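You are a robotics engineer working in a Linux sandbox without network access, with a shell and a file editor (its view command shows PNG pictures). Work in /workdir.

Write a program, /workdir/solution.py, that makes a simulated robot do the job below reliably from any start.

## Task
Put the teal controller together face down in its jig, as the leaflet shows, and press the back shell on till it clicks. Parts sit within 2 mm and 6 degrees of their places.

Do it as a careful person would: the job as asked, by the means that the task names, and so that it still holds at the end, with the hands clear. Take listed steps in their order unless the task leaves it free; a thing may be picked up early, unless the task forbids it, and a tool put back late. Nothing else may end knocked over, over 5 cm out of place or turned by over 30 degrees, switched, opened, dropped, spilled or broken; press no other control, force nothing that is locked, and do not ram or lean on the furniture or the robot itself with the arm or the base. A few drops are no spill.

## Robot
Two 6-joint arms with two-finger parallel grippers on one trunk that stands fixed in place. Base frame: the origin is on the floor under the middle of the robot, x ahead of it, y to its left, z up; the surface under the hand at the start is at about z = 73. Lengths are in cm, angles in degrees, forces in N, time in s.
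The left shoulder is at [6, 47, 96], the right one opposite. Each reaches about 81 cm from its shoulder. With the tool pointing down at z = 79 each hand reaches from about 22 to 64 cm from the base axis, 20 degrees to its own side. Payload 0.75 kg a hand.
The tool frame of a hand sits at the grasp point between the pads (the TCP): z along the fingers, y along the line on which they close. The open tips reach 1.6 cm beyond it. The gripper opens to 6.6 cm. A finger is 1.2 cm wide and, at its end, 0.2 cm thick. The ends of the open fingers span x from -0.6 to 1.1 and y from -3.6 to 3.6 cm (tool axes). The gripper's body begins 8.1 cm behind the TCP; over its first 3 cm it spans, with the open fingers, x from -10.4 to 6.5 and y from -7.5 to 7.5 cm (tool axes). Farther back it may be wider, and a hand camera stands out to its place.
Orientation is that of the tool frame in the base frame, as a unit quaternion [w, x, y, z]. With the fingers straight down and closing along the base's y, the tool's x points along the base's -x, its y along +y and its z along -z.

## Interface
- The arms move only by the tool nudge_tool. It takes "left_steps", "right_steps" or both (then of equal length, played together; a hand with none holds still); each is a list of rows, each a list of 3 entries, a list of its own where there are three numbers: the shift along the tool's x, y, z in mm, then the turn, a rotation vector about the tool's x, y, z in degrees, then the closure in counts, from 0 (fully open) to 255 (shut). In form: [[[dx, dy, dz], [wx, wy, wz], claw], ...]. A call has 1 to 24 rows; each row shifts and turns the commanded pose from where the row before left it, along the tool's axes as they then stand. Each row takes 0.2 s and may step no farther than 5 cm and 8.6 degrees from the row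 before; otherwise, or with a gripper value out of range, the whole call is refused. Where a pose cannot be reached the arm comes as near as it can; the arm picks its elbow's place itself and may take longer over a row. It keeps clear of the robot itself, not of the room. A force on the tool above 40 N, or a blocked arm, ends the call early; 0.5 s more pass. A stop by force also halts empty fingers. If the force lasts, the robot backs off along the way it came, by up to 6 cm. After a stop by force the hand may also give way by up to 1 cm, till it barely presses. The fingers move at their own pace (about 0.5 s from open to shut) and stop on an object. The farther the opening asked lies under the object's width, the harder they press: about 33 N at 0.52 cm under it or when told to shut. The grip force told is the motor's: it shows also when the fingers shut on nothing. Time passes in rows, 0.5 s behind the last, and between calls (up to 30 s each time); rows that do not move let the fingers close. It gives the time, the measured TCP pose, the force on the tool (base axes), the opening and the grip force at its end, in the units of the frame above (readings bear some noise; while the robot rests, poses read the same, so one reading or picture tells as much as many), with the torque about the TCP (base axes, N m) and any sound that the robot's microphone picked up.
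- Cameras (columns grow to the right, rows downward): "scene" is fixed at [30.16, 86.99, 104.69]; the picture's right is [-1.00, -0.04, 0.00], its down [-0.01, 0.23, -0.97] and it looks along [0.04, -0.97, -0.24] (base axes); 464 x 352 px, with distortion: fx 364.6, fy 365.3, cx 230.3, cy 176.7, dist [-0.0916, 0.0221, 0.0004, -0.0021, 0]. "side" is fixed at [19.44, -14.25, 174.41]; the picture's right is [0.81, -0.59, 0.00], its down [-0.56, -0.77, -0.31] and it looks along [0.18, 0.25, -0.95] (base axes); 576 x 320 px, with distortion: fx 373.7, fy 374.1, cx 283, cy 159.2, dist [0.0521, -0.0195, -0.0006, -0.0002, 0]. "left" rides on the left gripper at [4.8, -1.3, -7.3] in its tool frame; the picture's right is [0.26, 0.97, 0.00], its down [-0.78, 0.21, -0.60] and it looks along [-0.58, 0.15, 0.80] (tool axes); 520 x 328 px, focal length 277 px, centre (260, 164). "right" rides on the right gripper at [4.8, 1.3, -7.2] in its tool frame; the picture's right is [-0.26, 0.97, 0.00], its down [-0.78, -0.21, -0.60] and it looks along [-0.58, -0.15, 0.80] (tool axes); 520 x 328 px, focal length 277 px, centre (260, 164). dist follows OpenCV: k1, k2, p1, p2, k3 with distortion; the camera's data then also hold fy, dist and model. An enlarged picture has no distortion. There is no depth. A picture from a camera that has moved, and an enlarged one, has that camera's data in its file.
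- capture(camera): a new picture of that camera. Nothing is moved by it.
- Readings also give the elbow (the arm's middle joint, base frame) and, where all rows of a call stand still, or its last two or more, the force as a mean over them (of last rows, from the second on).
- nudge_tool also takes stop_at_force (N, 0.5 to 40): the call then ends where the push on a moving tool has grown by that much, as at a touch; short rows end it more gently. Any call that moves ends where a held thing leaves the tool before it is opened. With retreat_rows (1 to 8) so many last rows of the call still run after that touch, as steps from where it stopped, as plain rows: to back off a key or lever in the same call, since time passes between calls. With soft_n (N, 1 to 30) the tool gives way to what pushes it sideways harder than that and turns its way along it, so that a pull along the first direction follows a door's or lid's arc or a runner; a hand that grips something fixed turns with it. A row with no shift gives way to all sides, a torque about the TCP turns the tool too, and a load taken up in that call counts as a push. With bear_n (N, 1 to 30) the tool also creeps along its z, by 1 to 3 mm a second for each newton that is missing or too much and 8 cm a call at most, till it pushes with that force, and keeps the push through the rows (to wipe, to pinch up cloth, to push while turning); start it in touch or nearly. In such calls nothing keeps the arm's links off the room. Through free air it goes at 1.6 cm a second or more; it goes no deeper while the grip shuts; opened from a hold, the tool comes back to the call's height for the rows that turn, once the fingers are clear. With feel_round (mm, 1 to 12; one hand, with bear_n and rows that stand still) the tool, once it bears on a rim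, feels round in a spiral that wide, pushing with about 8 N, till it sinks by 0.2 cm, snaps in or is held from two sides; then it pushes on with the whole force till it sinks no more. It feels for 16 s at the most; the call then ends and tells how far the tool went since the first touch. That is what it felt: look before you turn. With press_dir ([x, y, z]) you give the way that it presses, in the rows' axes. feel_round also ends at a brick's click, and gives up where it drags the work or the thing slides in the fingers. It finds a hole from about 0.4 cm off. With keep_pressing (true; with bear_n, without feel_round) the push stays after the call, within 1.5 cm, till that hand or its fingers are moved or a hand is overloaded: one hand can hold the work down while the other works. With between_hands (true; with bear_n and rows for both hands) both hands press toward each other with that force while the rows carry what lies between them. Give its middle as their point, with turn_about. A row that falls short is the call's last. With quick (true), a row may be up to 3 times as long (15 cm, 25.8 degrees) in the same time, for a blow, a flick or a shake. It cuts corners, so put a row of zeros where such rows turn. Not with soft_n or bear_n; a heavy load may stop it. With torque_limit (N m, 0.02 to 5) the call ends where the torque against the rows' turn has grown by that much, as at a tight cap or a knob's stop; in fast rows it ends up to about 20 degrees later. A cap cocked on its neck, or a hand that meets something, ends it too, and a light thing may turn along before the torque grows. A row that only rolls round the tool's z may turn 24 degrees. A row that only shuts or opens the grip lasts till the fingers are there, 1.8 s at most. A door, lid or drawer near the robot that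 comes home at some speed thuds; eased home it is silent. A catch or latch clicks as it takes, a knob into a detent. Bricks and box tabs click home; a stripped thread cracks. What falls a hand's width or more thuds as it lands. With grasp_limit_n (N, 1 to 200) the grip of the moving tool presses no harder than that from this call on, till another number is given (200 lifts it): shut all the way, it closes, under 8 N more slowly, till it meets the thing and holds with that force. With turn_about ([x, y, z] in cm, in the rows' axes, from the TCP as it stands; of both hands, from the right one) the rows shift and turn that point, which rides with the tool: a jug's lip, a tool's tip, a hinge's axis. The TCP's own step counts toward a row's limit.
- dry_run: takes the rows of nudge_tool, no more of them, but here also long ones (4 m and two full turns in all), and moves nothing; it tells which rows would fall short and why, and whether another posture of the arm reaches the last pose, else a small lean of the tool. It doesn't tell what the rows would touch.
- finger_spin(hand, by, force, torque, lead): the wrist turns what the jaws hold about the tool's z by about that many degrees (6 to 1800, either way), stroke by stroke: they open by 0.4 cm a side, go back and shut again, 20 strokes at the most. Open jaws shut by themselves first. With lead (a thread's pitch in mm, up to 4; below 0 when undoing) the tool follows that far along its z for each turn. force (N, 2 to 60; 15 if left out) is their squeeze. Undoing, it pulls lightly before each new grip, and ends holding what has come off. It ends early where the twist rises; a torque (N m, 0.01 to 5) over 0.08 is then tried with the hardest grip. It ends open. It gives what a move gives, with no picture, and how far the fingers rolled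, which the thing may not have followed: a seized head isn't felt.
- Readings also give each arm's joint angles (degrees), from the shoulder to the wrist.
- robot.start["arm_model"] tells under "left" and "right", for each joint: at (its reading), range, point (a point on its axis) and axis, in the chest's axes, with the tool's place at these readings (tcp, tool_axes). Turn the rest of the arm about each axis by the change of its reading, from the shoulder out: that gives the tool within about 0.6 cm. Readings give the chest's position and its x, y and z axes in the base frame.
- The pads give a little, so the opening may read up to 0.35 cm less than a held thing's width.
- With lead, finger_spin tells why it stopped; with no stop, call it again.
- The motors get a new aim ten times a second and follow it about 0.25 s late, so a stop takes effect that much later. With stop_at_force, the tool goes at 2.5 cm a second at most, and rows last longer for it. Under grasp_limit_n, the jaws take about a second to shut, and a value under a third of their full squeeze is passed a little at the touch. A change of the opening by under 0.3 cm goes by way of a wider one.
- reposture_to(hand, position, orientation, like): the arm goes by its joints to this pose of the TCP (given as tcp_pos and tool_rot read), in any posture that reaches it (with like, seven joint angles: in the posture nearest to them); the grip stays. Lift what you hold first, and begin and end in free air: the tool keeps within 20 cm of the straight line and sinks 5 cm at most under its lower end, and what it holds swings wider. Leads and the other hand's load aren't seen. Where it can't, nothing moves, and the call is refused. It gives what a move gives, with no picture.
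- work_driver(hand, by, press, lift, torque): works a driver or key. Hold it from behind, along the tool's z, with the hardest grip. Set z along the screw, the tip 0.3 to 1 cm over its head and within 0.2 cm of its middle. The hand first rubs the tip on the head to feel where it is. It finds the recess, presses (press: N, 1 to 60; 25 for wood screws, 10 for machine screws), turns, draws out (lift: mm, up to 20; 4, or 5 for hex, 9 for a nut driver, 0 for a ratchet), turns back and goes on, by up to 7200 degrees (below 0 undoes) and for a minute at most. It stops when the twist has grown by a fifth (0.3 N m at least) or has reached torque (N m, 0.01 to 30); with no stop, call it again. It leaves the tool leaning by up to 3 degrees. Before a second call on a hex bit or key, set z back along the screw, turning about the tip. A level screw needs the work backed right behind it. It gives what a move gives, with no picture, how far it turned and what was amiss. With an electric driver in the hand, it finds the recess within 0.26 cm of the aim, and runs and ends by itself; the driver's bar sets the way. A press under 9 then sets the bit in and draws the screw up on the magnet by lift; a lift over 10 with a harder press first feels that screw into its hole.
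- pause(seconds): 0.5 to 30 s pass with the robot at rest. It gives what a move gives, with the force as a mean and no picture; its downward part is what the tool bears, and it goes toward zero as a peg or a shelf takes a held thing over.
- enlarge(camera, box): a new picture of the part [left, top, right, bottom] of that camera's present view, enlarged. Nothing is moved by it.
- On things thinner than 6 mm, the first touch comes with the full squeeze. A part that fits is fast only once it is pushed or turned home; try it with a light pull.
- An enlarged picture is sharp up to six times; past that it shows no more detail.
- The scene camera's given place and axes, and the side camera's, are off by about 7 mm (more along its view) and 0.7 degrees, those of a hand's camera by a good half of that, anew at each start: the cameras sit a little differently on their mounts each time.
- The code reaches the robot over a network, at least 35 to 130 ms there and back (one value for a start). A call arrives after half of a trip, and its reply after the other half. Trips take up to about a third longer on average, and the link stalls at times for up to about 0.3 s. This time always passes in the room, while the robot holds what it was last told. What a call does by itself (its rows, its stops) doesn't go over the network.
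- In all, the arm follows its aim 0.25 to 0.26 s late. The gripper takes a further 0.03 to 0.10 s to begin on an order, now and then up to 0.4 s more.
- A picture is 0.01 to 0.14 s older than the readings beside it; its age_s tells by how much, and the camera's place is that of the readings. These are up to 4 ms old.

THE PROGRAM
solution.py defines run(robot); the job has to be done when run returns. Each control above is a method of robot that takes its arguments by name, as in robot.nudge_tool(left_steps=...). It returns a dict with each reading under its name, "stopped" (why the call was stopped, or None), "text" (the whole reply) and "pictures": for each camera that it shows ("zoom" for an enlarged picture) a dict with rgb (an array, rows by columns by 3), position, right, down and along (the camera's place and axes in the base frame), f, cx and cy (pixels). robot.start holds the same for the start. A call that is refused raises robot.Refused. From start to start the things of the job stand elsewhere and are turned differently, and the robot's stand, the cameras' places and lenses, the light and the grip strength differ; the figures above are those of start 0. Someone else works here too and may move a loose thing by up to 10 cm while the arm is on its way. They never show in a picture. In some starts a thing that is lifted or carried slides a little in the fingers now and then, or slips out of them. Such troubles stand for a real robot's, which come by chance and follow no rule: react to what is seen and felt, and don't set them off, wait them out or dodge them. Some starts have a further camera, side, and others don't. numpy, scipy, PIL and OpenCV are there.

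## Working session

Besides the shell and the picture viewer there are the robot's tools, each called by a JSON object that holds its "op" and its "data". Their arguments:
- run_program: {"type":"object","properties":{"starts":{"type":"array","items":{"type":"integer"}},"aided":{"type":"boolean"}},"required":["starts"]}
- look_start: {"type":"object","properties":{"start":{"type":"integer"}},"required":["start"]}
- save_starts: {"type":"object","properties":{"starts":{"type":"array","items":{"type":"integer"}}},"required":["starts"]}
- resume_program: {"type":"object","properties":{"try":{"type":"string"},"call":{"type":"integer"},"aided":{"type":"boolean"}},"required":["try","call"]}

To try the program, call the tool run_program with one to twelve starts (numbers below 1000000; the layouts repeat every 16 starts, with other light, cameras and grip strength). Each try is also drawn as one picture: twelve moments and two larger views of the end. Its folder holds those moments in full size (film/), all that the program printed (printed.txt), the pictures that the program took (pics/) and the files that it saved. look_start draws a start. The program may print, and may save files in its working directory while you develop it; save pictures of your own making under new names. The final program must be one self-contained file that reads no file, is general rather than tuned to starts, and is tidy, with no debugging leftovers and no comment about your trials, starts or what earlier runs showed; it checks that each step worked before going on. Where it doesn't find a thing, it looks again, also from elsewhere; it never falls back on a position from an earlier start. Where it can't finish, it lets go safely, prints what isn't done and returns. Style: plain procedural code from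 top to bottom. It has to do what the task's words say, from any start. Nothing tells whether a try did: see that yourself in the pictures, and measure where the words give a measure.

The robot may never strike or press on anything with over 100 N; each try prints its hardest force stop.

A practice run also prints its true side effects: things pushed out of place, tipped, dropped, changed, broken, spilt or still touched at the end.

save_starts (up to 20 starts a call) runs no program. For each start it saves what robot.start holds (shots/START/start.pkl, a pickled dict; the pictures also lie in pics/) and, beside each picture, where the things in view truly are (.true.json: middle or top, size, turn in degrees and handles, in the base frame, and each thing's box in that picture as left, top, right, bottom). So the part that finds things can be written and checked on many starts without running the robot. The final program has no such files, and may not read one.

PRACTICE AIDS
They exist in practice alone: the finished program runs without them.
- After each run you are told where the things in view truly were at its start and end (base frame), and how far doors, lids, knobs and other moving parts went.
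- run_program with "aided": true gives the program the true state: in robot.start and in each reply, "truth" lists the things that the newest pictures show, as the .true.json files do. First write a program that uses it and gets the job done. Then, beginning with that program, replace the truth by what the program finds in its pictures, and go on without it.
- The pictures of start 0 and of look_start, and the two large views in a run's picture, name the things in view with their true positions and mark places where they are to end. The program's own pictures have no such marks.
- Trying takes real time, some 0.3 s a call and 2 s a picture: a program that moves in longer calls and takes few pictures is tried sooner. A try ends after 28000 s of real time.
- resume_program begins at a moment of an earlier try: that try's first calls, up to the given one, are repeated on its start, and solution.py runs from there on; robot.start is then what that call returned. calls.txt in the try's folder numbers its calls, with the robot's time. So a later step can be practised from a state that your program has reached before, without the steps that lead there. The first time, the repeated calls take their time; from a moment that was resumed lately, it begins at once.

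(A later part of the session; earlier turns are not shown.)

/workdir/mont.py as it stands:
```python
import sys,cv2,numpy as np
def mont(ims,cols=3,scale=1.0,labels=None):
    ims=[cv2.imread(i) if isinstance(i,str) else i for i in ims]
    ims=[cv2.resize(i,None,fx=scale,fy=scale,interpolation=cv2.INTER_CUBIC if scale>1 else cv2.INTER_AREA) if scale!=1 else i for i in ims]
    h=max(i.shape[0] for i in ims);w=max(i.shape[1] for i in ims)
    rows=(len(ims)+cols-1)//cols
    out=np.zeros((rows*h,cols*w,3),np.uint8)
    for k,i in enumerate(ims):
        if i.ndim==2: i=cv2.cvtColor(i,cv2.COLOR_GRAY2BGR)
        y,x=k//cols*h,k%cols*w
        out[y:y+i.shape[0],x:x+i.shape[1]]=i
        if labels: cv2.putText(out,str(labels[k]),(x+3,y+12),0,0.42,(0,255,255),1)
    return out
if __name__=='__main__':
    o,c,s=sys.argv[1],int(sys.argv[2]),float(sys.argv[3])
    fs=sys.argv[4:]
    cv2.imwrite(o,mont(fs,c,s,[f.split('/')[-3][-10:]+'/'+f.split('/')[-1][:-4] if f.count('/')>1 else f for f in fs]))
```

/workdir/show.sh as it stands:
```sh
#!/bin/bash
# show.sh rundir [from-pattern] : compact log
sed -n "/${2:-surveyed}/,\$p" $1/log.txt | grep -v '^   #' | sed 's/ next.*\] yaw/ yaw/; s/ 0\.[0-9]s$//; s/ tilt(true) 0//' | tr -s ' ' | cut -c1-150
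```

```bash
cd /workdir; wc -l src/*.py harness.py lib.py show.sh; cat src/a_motion.py
```

```text
  258 src/a_motion.py
  193 src/b_models.py
  329 src/c_vision.py
  243 src/d_plan.py
  240 src/e_find.py
  252 src/f_handle.py
   12 src/g_run.py
   93 harness.py
   40 lib.py
    3 show.sh
 1663 total
import itertools

import cv2
import numpy as np

inv, norm = np.linalg.inv, np.linalg.norm
HANDS = ("left", "right")
RAD = np.pi / 180


# ---------------------------------------------------------------- geometry

def turn(v):
    """Rotation matrix of a rotation vector in degrees."""
    return cv2.Rodrigues(np.array(v, float) * RAD)[0]


def turn_of(R):
    """Rotation vector, in degrees, of a rotation matrix."""
    s = np.array([R[2, 1] - R[1, 2], R[0, 2] - R[2, 0], R[1, 0] - R[0, 1]]) / 2
    c = (np.trace(R) - 1) / 2
    if c < -0.99:
        return cv2.Rodrigues(np.ascontiguousarray(R))[0].ravel() / RAD
    return s * np.arctan2(norm(s), c) / (norm(s) + 1e-15) / RAD


def pose(p=(0, 0, 0), v=(0, 0, 0)):
    T = np.eye(4)
    T[:3, :3], T[:3, 3] = turn(v), p
    return T


def flat(x, y, z, yaw=0):
    return pose((x, y, z), (0, 0, yaw))


def twist(T):
    return np.r_[T[:3, 3], turn_of(T[:3, :3])]


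def apply(T, P):
    return np.asarray(P, float) @ T[:3, :3].T + T[:3, 3]


def raised(T, dz):
    return pose((0, 0, dz)) @ T


def yaw_of(T):
    return np.arctan2(T[1, 0], T[0, 0]) / RAD


def tilt_of(T):
    return np.arccos(np.clip(T[2, 2], -1, 1)) / RAD


def wrap(a, period=360):
    return (a + period / 2) % period - period / 2


def skew(v):
    return np.array([[0, -v[2], v[1]], [v[2], 0, -v[0]], [-v[1], v[0], 0]])


def adjoint(T):
    """Carries a small motion (cm, degrees) from the frame T to its parent frame."""
    R = T[:3, :3]
    return np.block([[R, skew(T[:3, 3]) @ R * RAD], [np.zeros((3, 3)), R]])


# ---------------------------------------------------------------- the arms

SHOULDER = {"left": np.array([6, 47, 96.]), "right": np.array([6, -47, 96.])}
SIGN = {"left": np.array([-1, 1, 1, -1, 1, -1.]), "right": np.ones(6)}
LOW = np.array([-120, -80, 27, -120, 12, -170.])
HIGH = np.array([120, 67, 172, 120, 122, 170.])
UPPER_ARM, FOREARM, HAND = np.array([5.955, 0, 30]), 30.0, 19.975
TOOL_AXES = np.array([[0, 0, 1.], [0, 1, 0], [-1, 0, 0]])
FULL_OPEN = 6.6
DRAG = np.array([.09, .82, .22, .1, .1, .06])      # how far a sliding joint trails its command

ARM = {}


def chain(hand, q):
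    """Tool pose at joint angles q, with each joint's axis and a point on it."""
    a = SIGN[hand] * q
    R0 = turn([0, 0, a[0]])
    R1 = R0 @ turn([0, a[1], 0])
    R2 = R1 @ turn([0, a[2] - 90, 0])
    R3 = R2 @ turn([a[3], 0, 0])
    R4 = R3 @ turn([0, a[4], 0])
    R5 = R4 @ turn([a[5], 0, 0])
    elbow = SHOULDER[hand] + R1 @ UPPER_ARM
    wrist = elbow + R2[:, 0] * FOREARM
    T = np.eye(4)
    T[:3, :3], T[:3, 3] = R5 @ TOOL_AXES, wrist + R5[:, 0] * HAND
    axes = np.array([R0[:, 2], R1[:, 1], R2[:, 1], R3[:, 0], R4[:, 1], R5[:, 0]]) * SIGN[hand][:, None]
    return T, axes, np.array([SHOULDER[hand]] * 2 + [elbow] + [wrist] * 3)


def jacobian(hand, q, point):
    """Motion (cm, degrees) of a point of the hand per degree of each joint."""
    _, axes, on = chain(hand, q)
    return np.vstack([np.cross(axes, point - on).T * RAD, axes.T])


def base_error(hand, cal):
    return pose(SHOULDER[hand] + cal[6:9], cal[9:12]) @ pose(-SHOULDER[hand])


def tool_at(hand, q=None):
    """Calibrated tool pose at the readings q (the present ones if left out)."""
    arm = ARM[hand]
    return base_error(hand, arm["cal"]) @ chain(hand, (arm["q"] if q is None else q) + arm["cal"][:6])[0]


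def joints_for(hand, T):
    """Readings at which the tool has the pose(s) T; NaN where they are out of reach."""
    cal = ARM[hand]["cal"]
    T = inv(base_error(hand, cal)) @ T
    w = T[..., :3, 3] - HAND * T[..., :3, 2] - SHOULDER[hand]
    d, upper = norm(w, axis=-1), norm(UPPER_ARM)
    swing, rise = np.arctan2(w[..., 1], w[..., 0]), np.arcsin(w[..., 2] / d)
    with np.errstate(invalid="ignore"):
        up = np.arccos((upper ** 2 + d ** 2 - FOREARM ** 2) / (2 * upper * d))
        dip = np.arccos((FOREARM ** 2 + d ** 2 - upper ** 2) / (2 * FOREARM * d)) - rise
    q2 = np.pi / 2 - rise - up - np.arctan2(UPPER_ARM[0], UPPER_ARM[2])
    cs, ss, cd, sd = np.cos(swing), np.sin(swing), np.cos(dip), np.sin(dip)
    fore = np.stack([np.stack(r, -1) for r in ((cd * cs, cd * ss, -sd), (-ss, cs, 0 * cs), (sd * cs, sd * ss, cd))], -2)
    M = fore @ T[..., :3, :3] @ TOOL_AXES.T
    q = np.stack([swing, q2, np.pi / 2 - q2 + dip, np.arctan2(M[..., 1, 0], -M[..., 2, 0]),
                  np.arccos(np.clip(M[..., 0, 0], -1, 1)), np.arctan2(M[..., 0, 1], M[..., 0, 2])], -1)
    return SIGN[hand] * q / RAD - cal[:6]


def read_pose(reply, hand):
    w, *v = reply[hand + "_tool_rot"]
    return pose(reply[hand + "_tcp_pos"], np.array(v) / norm(v) * 2 * np.arctan2(norm(v), w) / RAD)


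def take_readings(reply):
    """Blends the rounded joint, elbow and tool readings into finer joint angles."""
    for hand in HANDS:
        q = np.delete(np.array(reply[hand + "_joint angles"], float), 2)
        T, _, on = chain(hand, q)
        read = read_pose(reply, hand)
        J, elbow = jacobian(hand, q, T[:3, 3]), jacobian(hand, q, on[2])[:3] * [1, 1, 0, 0, 0, 0]
        A = np.vstack([np.eye(6) / .03, J[:3] / .008, J[3:] / .04, elbow / .03])
        b = np.r_[np.zeros(6), (read[:3, 3] - T[:3, 3]) / .008, turn_of(read[:3, :3] @ T[:3, :3].T) / .04,
                  (reply[hand + "_elbow"] - on[2]) / .03]
        ARM[hand].update(q=q + np.linalg.lstsq(A, b, rcond=None)[0], opening=reply[hand + "_opening"],
                         force=np.array(reply[hand + "_ft_force"]), fresh=True)


def set_up_arms(robot):
    for hand in HANDS:
        ARM[hand] = dict(cal=np.zeros(18), claw=0, sent=read_pose(robot.start, hand),
                         sag=np.array([0, -.55, .2, 0, -.2, 0.]), shifts=[], focal=robot.start["pictures"][hand]["f"],
                         balance=np.ones(3, np.float32), load=None)
    take_readings(robot.start)
    for arm in ARM.values():
        arm["aim"] = arm["q"].copy()


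def send(robot, hand, aims, claw=None, **options):
    """Commands a row of joint aims. Returns the last reply, with "stopped" also set where a row fell short."""
    arm = ARM[hand]
    arm["claw"] = arm["claw"] if claw is None else claw
    for first in range(0, len(aims), 24):
        rows = []
        for aim in aims[first:first + 24]:
            T = chain(hand, aim)[0]
            step = twist(inv(arm["sent"]) @ T)
            rows.append([(step[:3] * 10).tolist(), step[3:].tolist(), int(arm["claw"])])
            arm["sent"], arm["aim"] = T, np.array(aim)
        reply = robot.nudge_tool(**{hand + "_steps": rows}, **options)
        take_readings(reply)
        short = "out of reach" in reply["text"]
        if reply["stopped"] or short:
            arm["aim"] = arm["q"] + arm["sag"] * (not reply["stopped"])
            arm["sent"] = chain(hand, arm["aim"])[0]
            return dict(reply, stopped=reply["stopped"] or "out of reach")
    return reply


def spaced(hand, aims, pace):
    """Fills a path of joint aims up so that no row is longer than pace (cm)."""
    out, last = [], ARM[hand]["aim"]
    for aim in aims:
        span = aim - last
        step = abs(jacobian(hand, last + span / 2, chain(hand, last + span / 2)[0][:3, 3]) @ span)
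        count = int(max(norm(step[:3]) / pace, norm(step[3:]) / 7, abs(span).max() / 7)) + 1
        out += [last + span * k / count for k in range(1, count + 1)]
        last = aim
    return out


def learn_sag(hand, way, gain):
    """Corrects how far the joints sag. way: how each last slid, 0 for those that stayed within their friction."""
    arm = ARM[hand]
    lag = arm["aim"] - arm["q"] - arm["sag"]
    arm["sag"] = arm["sag"] + gain * np.clip(lag - np.where(way, way * DRAG, np.clip(lag, -DRAG, DRAG)), -.8, .8)


def slide(robot, hand, change, pace=3.0, free=True):
    """Moves the joints by change; those with no change are left stuck in their friction.

    free: the hand touches nothing, so the move tells how far the joints sag.
    """
    arm = ARM[hand]
    before = arm["q"].copy()
    taut = before + arm["sag"] + np.sign(change) * DRAG
    reply = send(robot, hand, spaced(hand, [taut, taut + change] if abs(change).max() > 1.2 else [taut + change], pace))
    if free and not reply["stopped"]:
        learn_sag(hand, np.sign(arm["q"] - before) * (abs(arm["q"] - before) > .1), .35)
    return reply


def hand_jacobian(hand, point):
    """Motion of a point given in the tool's frame, per degree of each joint."""
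    q = ARM[hand]["q"] + ARM[hand]["cal"][:6]
    return jacobian(hand, q, apply(chain(hand, q)[0], point))


def settle(robot, hand, target, within, point, along=None):
    """Brings a point of the tool to where it lies in the pose target. The joints land with some scatter,
    so it tries again and again, and takes a little less care each time.

    within: the tolerances along the fingers' width, along their closing line and in height (cm), and in turn (degrees).
    along: sideways errors are reckoned from the line through the target in this direction.
    """
    W = np.eye(6)
    W[:2, :2] = turn([0, 0, 90 - np.arctan2(target[1, 1], target[0, 1]) / RAD])[:2, :2]
    if along is not None:
        W[:2, 2] = -W[:2, :2] @ along[:2] / along[2]
    W /= np.array(within)[[0, 1, 2, 3, 3, 3], None]
    creeping = along is None
    for attempt in range(20):
        T = tool_at(hand)
        miss = W @ np.r_[apply(target, point) - apply(T, point), turn_of(target[:3, :3] @ T[:3, :3].T)]
        if max(norm(miss[:2]), abs(miss[2]), norm(miss[3:])) < 1 + (attempt / 12) ** 2 and not creeping:
            log("settled", attempt, miss)
            trace(attempt > 10)
            return True
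        J, options = W @ hand_jacobian(hand, point), []
        for used in itertools.product((1,), (0, 1), (0, 1), (1,), (1,), (1,)):
            A = J * used
            change = np.linalg.solve(A.T @ A + np.eye(6) * .02, A.T @ miss)
            options.append((((miss - A @ change) ** 2).sum() + .4 * used[1] + .1 * used[2] + .02 * change @ change, change))
        change = min(options, key=lambda option: option[0])[1]
        creeping = along is None and change[1] != 0
        trace(None, "miss", miss, "q", ARM[hand]["q"], "change", change, "sag", ARM[hand]["sag"])
        if slide(robot, hand, change)["stopped"]:
            break
    log("unsettled")
    trace(True)
    return False
```

```bash
cd /workdir; cat src/f_handle.py src/g_run.py
```

```text
# ---------------------------------------------------------------- handling

PINCH = (.33, 0, 1.35)


def goal_of(name):
    return PLACE["jig"] @ seat_in_jig(name)


def widest_opening(name, tool, width):
    heights = obstacles(name)[1]
    for extra in (1.6, 1.1):
        opening = min(width + extra, FULL_OPEN)
        if clearance(tool, finger_points(opening), heights) > 0:
            return opening
    return min(width + .7, FULL_OPEN)


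def approach(robot, hand, name, grip, start):
    """Brings the open fingers round the thing. Returns False where it turns out to lie otherwise than planned."""
    spin = inv(PLACE[name]) @ start

    def tool():
        return PLACE[name] @ spin @ grip["pose"]

    make_room(robot, hand)
    planned = tool()
    travel(robot, hand, raised(planned, HOVER), claw_for(widest_opening(name, planned, grip["width"])))
    if not examine(robot, hand, name, PLACE[name]):
        search(robot, name)
        return False
    change = twist(inv(planned) @ tool())
    if norm(change[:3]) > 2 or norm(change[3:]) > 12:
        log("lies otherwise", change)
        return False
    tips = apply(tool(), finger_points(grip["width"]))[:, 2].min()
    top = apply(PLACE[name], MODEL[name]["skin"])[:, 2].max()
    settle(robot, hand, raised(tool(), np.clip(top - tips, 0, 1.3) + .3), (.3, .15, .3, 2.5), PINCH)
    if not examine(robot, hand, name, PLACE[name], .6):
        lift(robot, hand, HOVER)
        return False
    return settle(robot, hand, tool(), (.12, .05 if name in RINGS else .1, .07, 2), PINCH)


def check_load(robot, hand):
    """Looks how the hand's load sits in the fingers. Returns whether it is there."""
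    arm = ARM[hand]
    name = arm["load"]
    if arm["opening"] < arm["width"] - .6:
        return False
    tilt = .4 if name in RINGS else 2
    T = tool_at(hand) @ arm["held"]
    found = glance(robot, hand, name, [(turned(name, T, 4), [.2, .2, .2, tilt, tilt, 3], 0)], .3, .6)
    if not found or found["quality"] < .8:
        swung = [tool_at(hand) @ pose(PINCH, (0, angle, 0)) @ pose(-np.array(PINCH)) @ arm["held"] for angle in (0, -12, 12, -25, 25)]
        slid = glance(robot, hand, name, [(turned(name, T, 8), [.5, .5, .5, 10, 10, 10], .04) for T in swung], 1.2, .62)
        found = max(found, slid, key=lambda f: f["quality"] if f else 0)
    if found:
        held = inv(tool_at(hand, found["view"]["q"])) @ found["pose"]
        log("held change", twist(inv(arm["held"]) @ held), "opening", arm["opening"])
        arm["held"] = held
    return bool(found)


def let_go(robot, hand, rise=HOVER):
    """Opens the fingers a little and draws them off upward."""
    arm = ARM[hand]
    PLACE[arm["load"]] = tool_at(hand) @ arm["held"]
    arm["load"] = None
    set_fingers(robot, hand, arm["width"] + .6)
    lift(robot, hand, rise)


def pick(robot, hand, name, grip, start):
    """Takes the thing up. Returns whether the hand holds it."""
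    arm = ARM[hand]
    if not approach(robot, hand, name, grip, start):
        return False
    set_fingers(robot, hand, 0, grasp_limit_n=grip["squeeze"])
    held = min(twins(name, inv(tool_at(hand)) @ PLACE[name]), key=lambda twin: norm(twist(grip["pose"] @ twin)[3:]))
    held[1, 3] = inv(grip["pose"])[1, 3]
    log("shut", arm["opening"], STATE["last"][hand + "_finger_force"], "grip error", twist(grip["pose"] @ held))
    arm.update(load=name, held=held, width=grip["width"])
    if name in ("sheet", "board") and PLACE[name][2, 3] > MAT_TOP + .6:
        np.maximum.at(ROOM["ground"], cells_of(apply(PLACE[name], MODEL[name]["skin"] * [1, .6, 0])), MAT_TOP + .9)
    if abs(arm["opening"] - grip["width"] + .1) < .45 and not lift(robot, hand, 1.5)["stopped"] and check_load(robot, hand):
        return True
    let_go(robot, hand)
    return False


def vantage(hand, over):
    """A tool pose near over from which the jig shows past the hand's load, and the load not against its seat."""
    view = dict(wide_view(hand), opening=ARM[hand]["opening"])
    view["free"] = unhidden(view)
    hide_load(view)
    P = apply(PLACE["jig"], MODEL["jig"]["skin"][::97])
    shifts = np.array(list(itertools.product(range(-12, 13, 2), range(-12, 13, 2), (0, 2, 5))))
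    shifts = shifts[norm(shifts[:, :2], axis=1) > 2.5]
    tools = np.array([pose(shift) @ over for shift in shifts])
    share = np.array([in_sight(view, apply(inv(T @ mount(hand)), P), ()).mean() for T in tools])
    cost = strain(hand, tools) / 2 + norm(shifts, axis=1) / 2 + 40 * np.maximum(.55 - share, 0)
    return tools[(cost + 99 * (clearance(tools, hand_points(hand), obstacles()[2]) < 1)).argmin()]


def sight_jig_again(robot, hand):
    """Looks whether the jig stands about where it stood, and notes its pose."""
    found = glance(robot, hand, "jig", [(turned("jig", PLACE["jig"], 8), [.5, .5, .5, 1, 1, 3], 0)], 2, .6)
    if found:
        log("jig change", twist(inv(PLACE["jig"]) @ found["pose"]))
        PLACE["jig"] = found["pose"]
    return bool(found)


def sight_seat(robot, hand, name):
    """Refines the pose of what the held part goes into, from just above it. Returns whether it showed."""
    view = snap(robot, hand, corners(name, goal_of(name), 2.5))
    hide_load(view)
    holder, T = SEAT[name][0], inv(camera(view)) @ PLACE["jig"]
    T, seen, share, _ = fit(view, MODEL["jig"], T, [.1, .1, .05, .2, .2, .5], .2)
    shown(view, MODEL["jig"], T, "seat change %s seen %.2f share %.2f" % (twist(inv(PLACE["jig"]) @ camera(view) @ T), seen, share))
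    if is_small(name):
        own = dict(MODEL["jig"], edges=apply(FITTED[holder], MODEL[holder]["edges"]))
        T0 = T
        T = fit(view, own, T, [.04, .04, .03, .2, .2, .4], .05)[0]
        log("holder change", twist(inv(T0) @ T))
    if seen > .55:
        PLACE["jig"] = camera(view) @ T
    return seen > .55 or share < .03


def downhill(hand):
    """The way that the load goes, per degree, when only the shoulder lowers the arm."""
    return hand_jacobian(hand, ARM[hand]["held"][:3, 3])[:3, 1]


def sink(robot, hand, depth):
    """Lowers the load by the shoulder alone, which stops at a light touch."""
    return slide(robot, hand, np.array([0, -depth / downhill(hand)[2], 0, 0, 0, 0]), .5, free=False)


def rub(robot, hand, shift, radius, depth):
    """Circles the load about a point that lies shift (x, y) away, bearing down lightly as if to sink by depth."""
    arm = ARM[hand]
    J = hand_jacobian(hand, arm["held"][:3, 3]) * [1, 0, 0, 1, 1, 1] * np.array([1, 1, .3, .05, .05, .1])[:, None]
    sideways = np.linalg.solve(J.T @ J + np.eye(6) * 1e-4, J.T)[:, :2]
    path = np.vstack([circle(*shift, radius, 8), circle(*shift, radius / 2, 4), shift]) @ sideways.T
    aims = arm["q"] + arm["sag"] + path + np.sign(np.diff(path, axis=0, prepend=0).round(3)) * DRAG
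    return send(robot, hand, aims + [0, DRAG[1] - depth / downhill(hand)[2], 0, 0, 0, 0])


def insert(robot, hand, name):
    """Carries the held part to its seat and lets it go in there. Returns whether it went in."""
    arm, (_, _, entry, release) = ARM[hand], SEAT[name]
    grip = dict(pose=inv(arm["held"]), width=arm["width"])
    cost = grip_costs(hand, name, raised(goal_of(name), release), [grip], obstacles())[:, 0]
    cost = np.minimum(cost, 50 + grip_costs(hand, name, goal_of(name), [grip])[:, 0])
    spin = twins(name, np.eye(4))[cost.argmin()]

    def tool(height):
        return raised(goal_of(name) @ spin, height) @ inv(arm["held"])

    def off():
        return (tool_at(hand) @ arm["held"])[:3, 3] - raised(goal_of(name), entry)[:3, 3]

    for attempt in range(3):
        if not (travel(robot, hand, vantage(hand, tool(entry + 2.5))) and check_load(robot, hand) and sight_jig_again(robot, hand)):
            return False
        travel(robot, hand, tool(entry + 2))
        settle(robot, hand, tool(entry + .6), (.2, .2, .25, 2), arm["held"][:3, 3])
        checkpoint("over " + name)
        if not sight_seat(robot, hand, name):
            return False
        way = downhill(hand)
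        settle(robot, hand, pose(way * .3 / way[2]) @ tool(entry), (.07, .07, .15, 1.5 if is_small(name) else .7), arm["held"][:3, 3], way)
        log("before", off())
        sink(robot, hand, off()[2] + .4)
        log("after", off(), arm["force"])
        for radius in (.07, .12, .12, .18, .18, .25):
            if off()[2] < -.22:
                break
            rub(robot, hand, -off()[:2], radius, off()[2] + .5)
            log("rubbed", radius, off(), arm["force"])
        sight_seat(robot, hand, name)
        log("seen at", off())
        if off()[2] < -.2:
            break
        lift(robot, hand, 2)
    else:
        return False
    if off()[2] > release - entry + .08:
        step = np.r_[0, 0, release - entry - off()[2], 0, 0, 0]
        slide(robot, hand, np.linalg.solve(hand_jacobian(hand, arm["held"][:3, 3]), step), .5, free=False)
    log("down", off(), arm["force"])
    let_go(robot, hand, 2.5)
    return True


def is_seated(robot, hand, name):
    """Looks whether the part sits right; if so it becomes a part of the jig."""
    goal = min(twins(name, goal_of(name)), key=lambda twin: norm(twist(inv(PLACE[name]) @ twin)[3:]))
    whole = joined(MODEL["jig"], MODEL[name], inv(PLACE["jig"]) @ goal)
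    found = glance(robot, hand, name, [([raised(goal, h)], [.2, .2, .3, 3, 3, 4], 0) for h in (0, .5)], .5, .6)
    if not found:
        return False
    view = snap(robot, hand, corners("jig", PLACE["jig"]))
    own = dict(whole, edges=whole["edges"][:-len(MODEL[name]["edges"])])
    T, seen, share, _ = fit(view, own, inv(camera(view)) @ PLACE["jig"], [.2, .2, .1, .5, .5, 1.5], .3)
    shown(view, own, T, "under %s seen %.2f share %.2f" % (twist(inv(PLACE["jig"]) @ camera(view) @ T), seen, share))
    goal = camera(view) @ T @ inv(PLACE["jig"]) @ goal
    PLACE["jig"] = camera(view) @ T
    miss = twist(inv(goal) @ found["pose"])
    log("SEATED", name, miss)
    if norm(miss[:2]) > .25 or miss[2] > .3 or norm(miss[3:5]) > 7 and name != "back":
        PLACE[name] = found["pose"]
        return False
    T = inv(PLACE["jig"]) @ found["pose"]
    FITTED[name] = flat(*T[:2, 3], seat_in_jig(name)[2, 3], yaw_of(T))
    MODEL["jig"] = joined(MODEL["jig"], MODEL[name], FITTED[name])
    del PLACE[name]
    return True


def put_down(robot, hand, name, stop):
    """Sets the held thing down at a resting place."""
    arm = ARM[hand]
    cost = grip_costs(hand, name, stop, [dict(pose=inv(arm["held"]), width=arm["width"])])[:, 0]
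    stop = twins(name, stop)[cost.argmin()]
    if travel(robot, hand, raised(stop, 2.5) @ inv(arm["held"])) and check_load(robot, hand):
        settle(robot, hand, raised(stop, .5) @ inv(arm["held"]), (.4, .4, .2, 3), arm["held"][:3, 3])
        sink(robot, hand, .9)
        log("put down at", (tool_at(hand) @ arm["held"])[:3, 3])
    let_go(robot, hand)


def fit_part(robot, name):
    """Gets one part into its seat. Returns whether it sits there."""
    for attempt in range(8):
        cost, hand, grip, start, stop = plan_move(name, raised(goal_of(name), SEAT[name][3]))
        log("PLAN", name, "%.1f" % cost, hand, "lean %.0f" % (np.arcsin(grip["pose"][2, 0]) / RAD), grip["width"], stop if stop is None else stop[:2, 3])
        if not np.isfinite(cost):
            return False
        if not pick(robot, hand, name, grip, start):
            continue
        if stop is not None:
            put_down(robot, hand, name, stop)
        elif not insert(robot, hand, name):
            return False
        else:
            return is_seated(robot, hand, name)
    return False


def run(robot):
    set_up_arms(robot)
    if not survey(robot):
        return
    checkpoint("surveyed")
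    for name in SEAT:
        if not fit_part(robot, name):
            log("FAILED", name)
            return
        checkpoint("done " + name)
```

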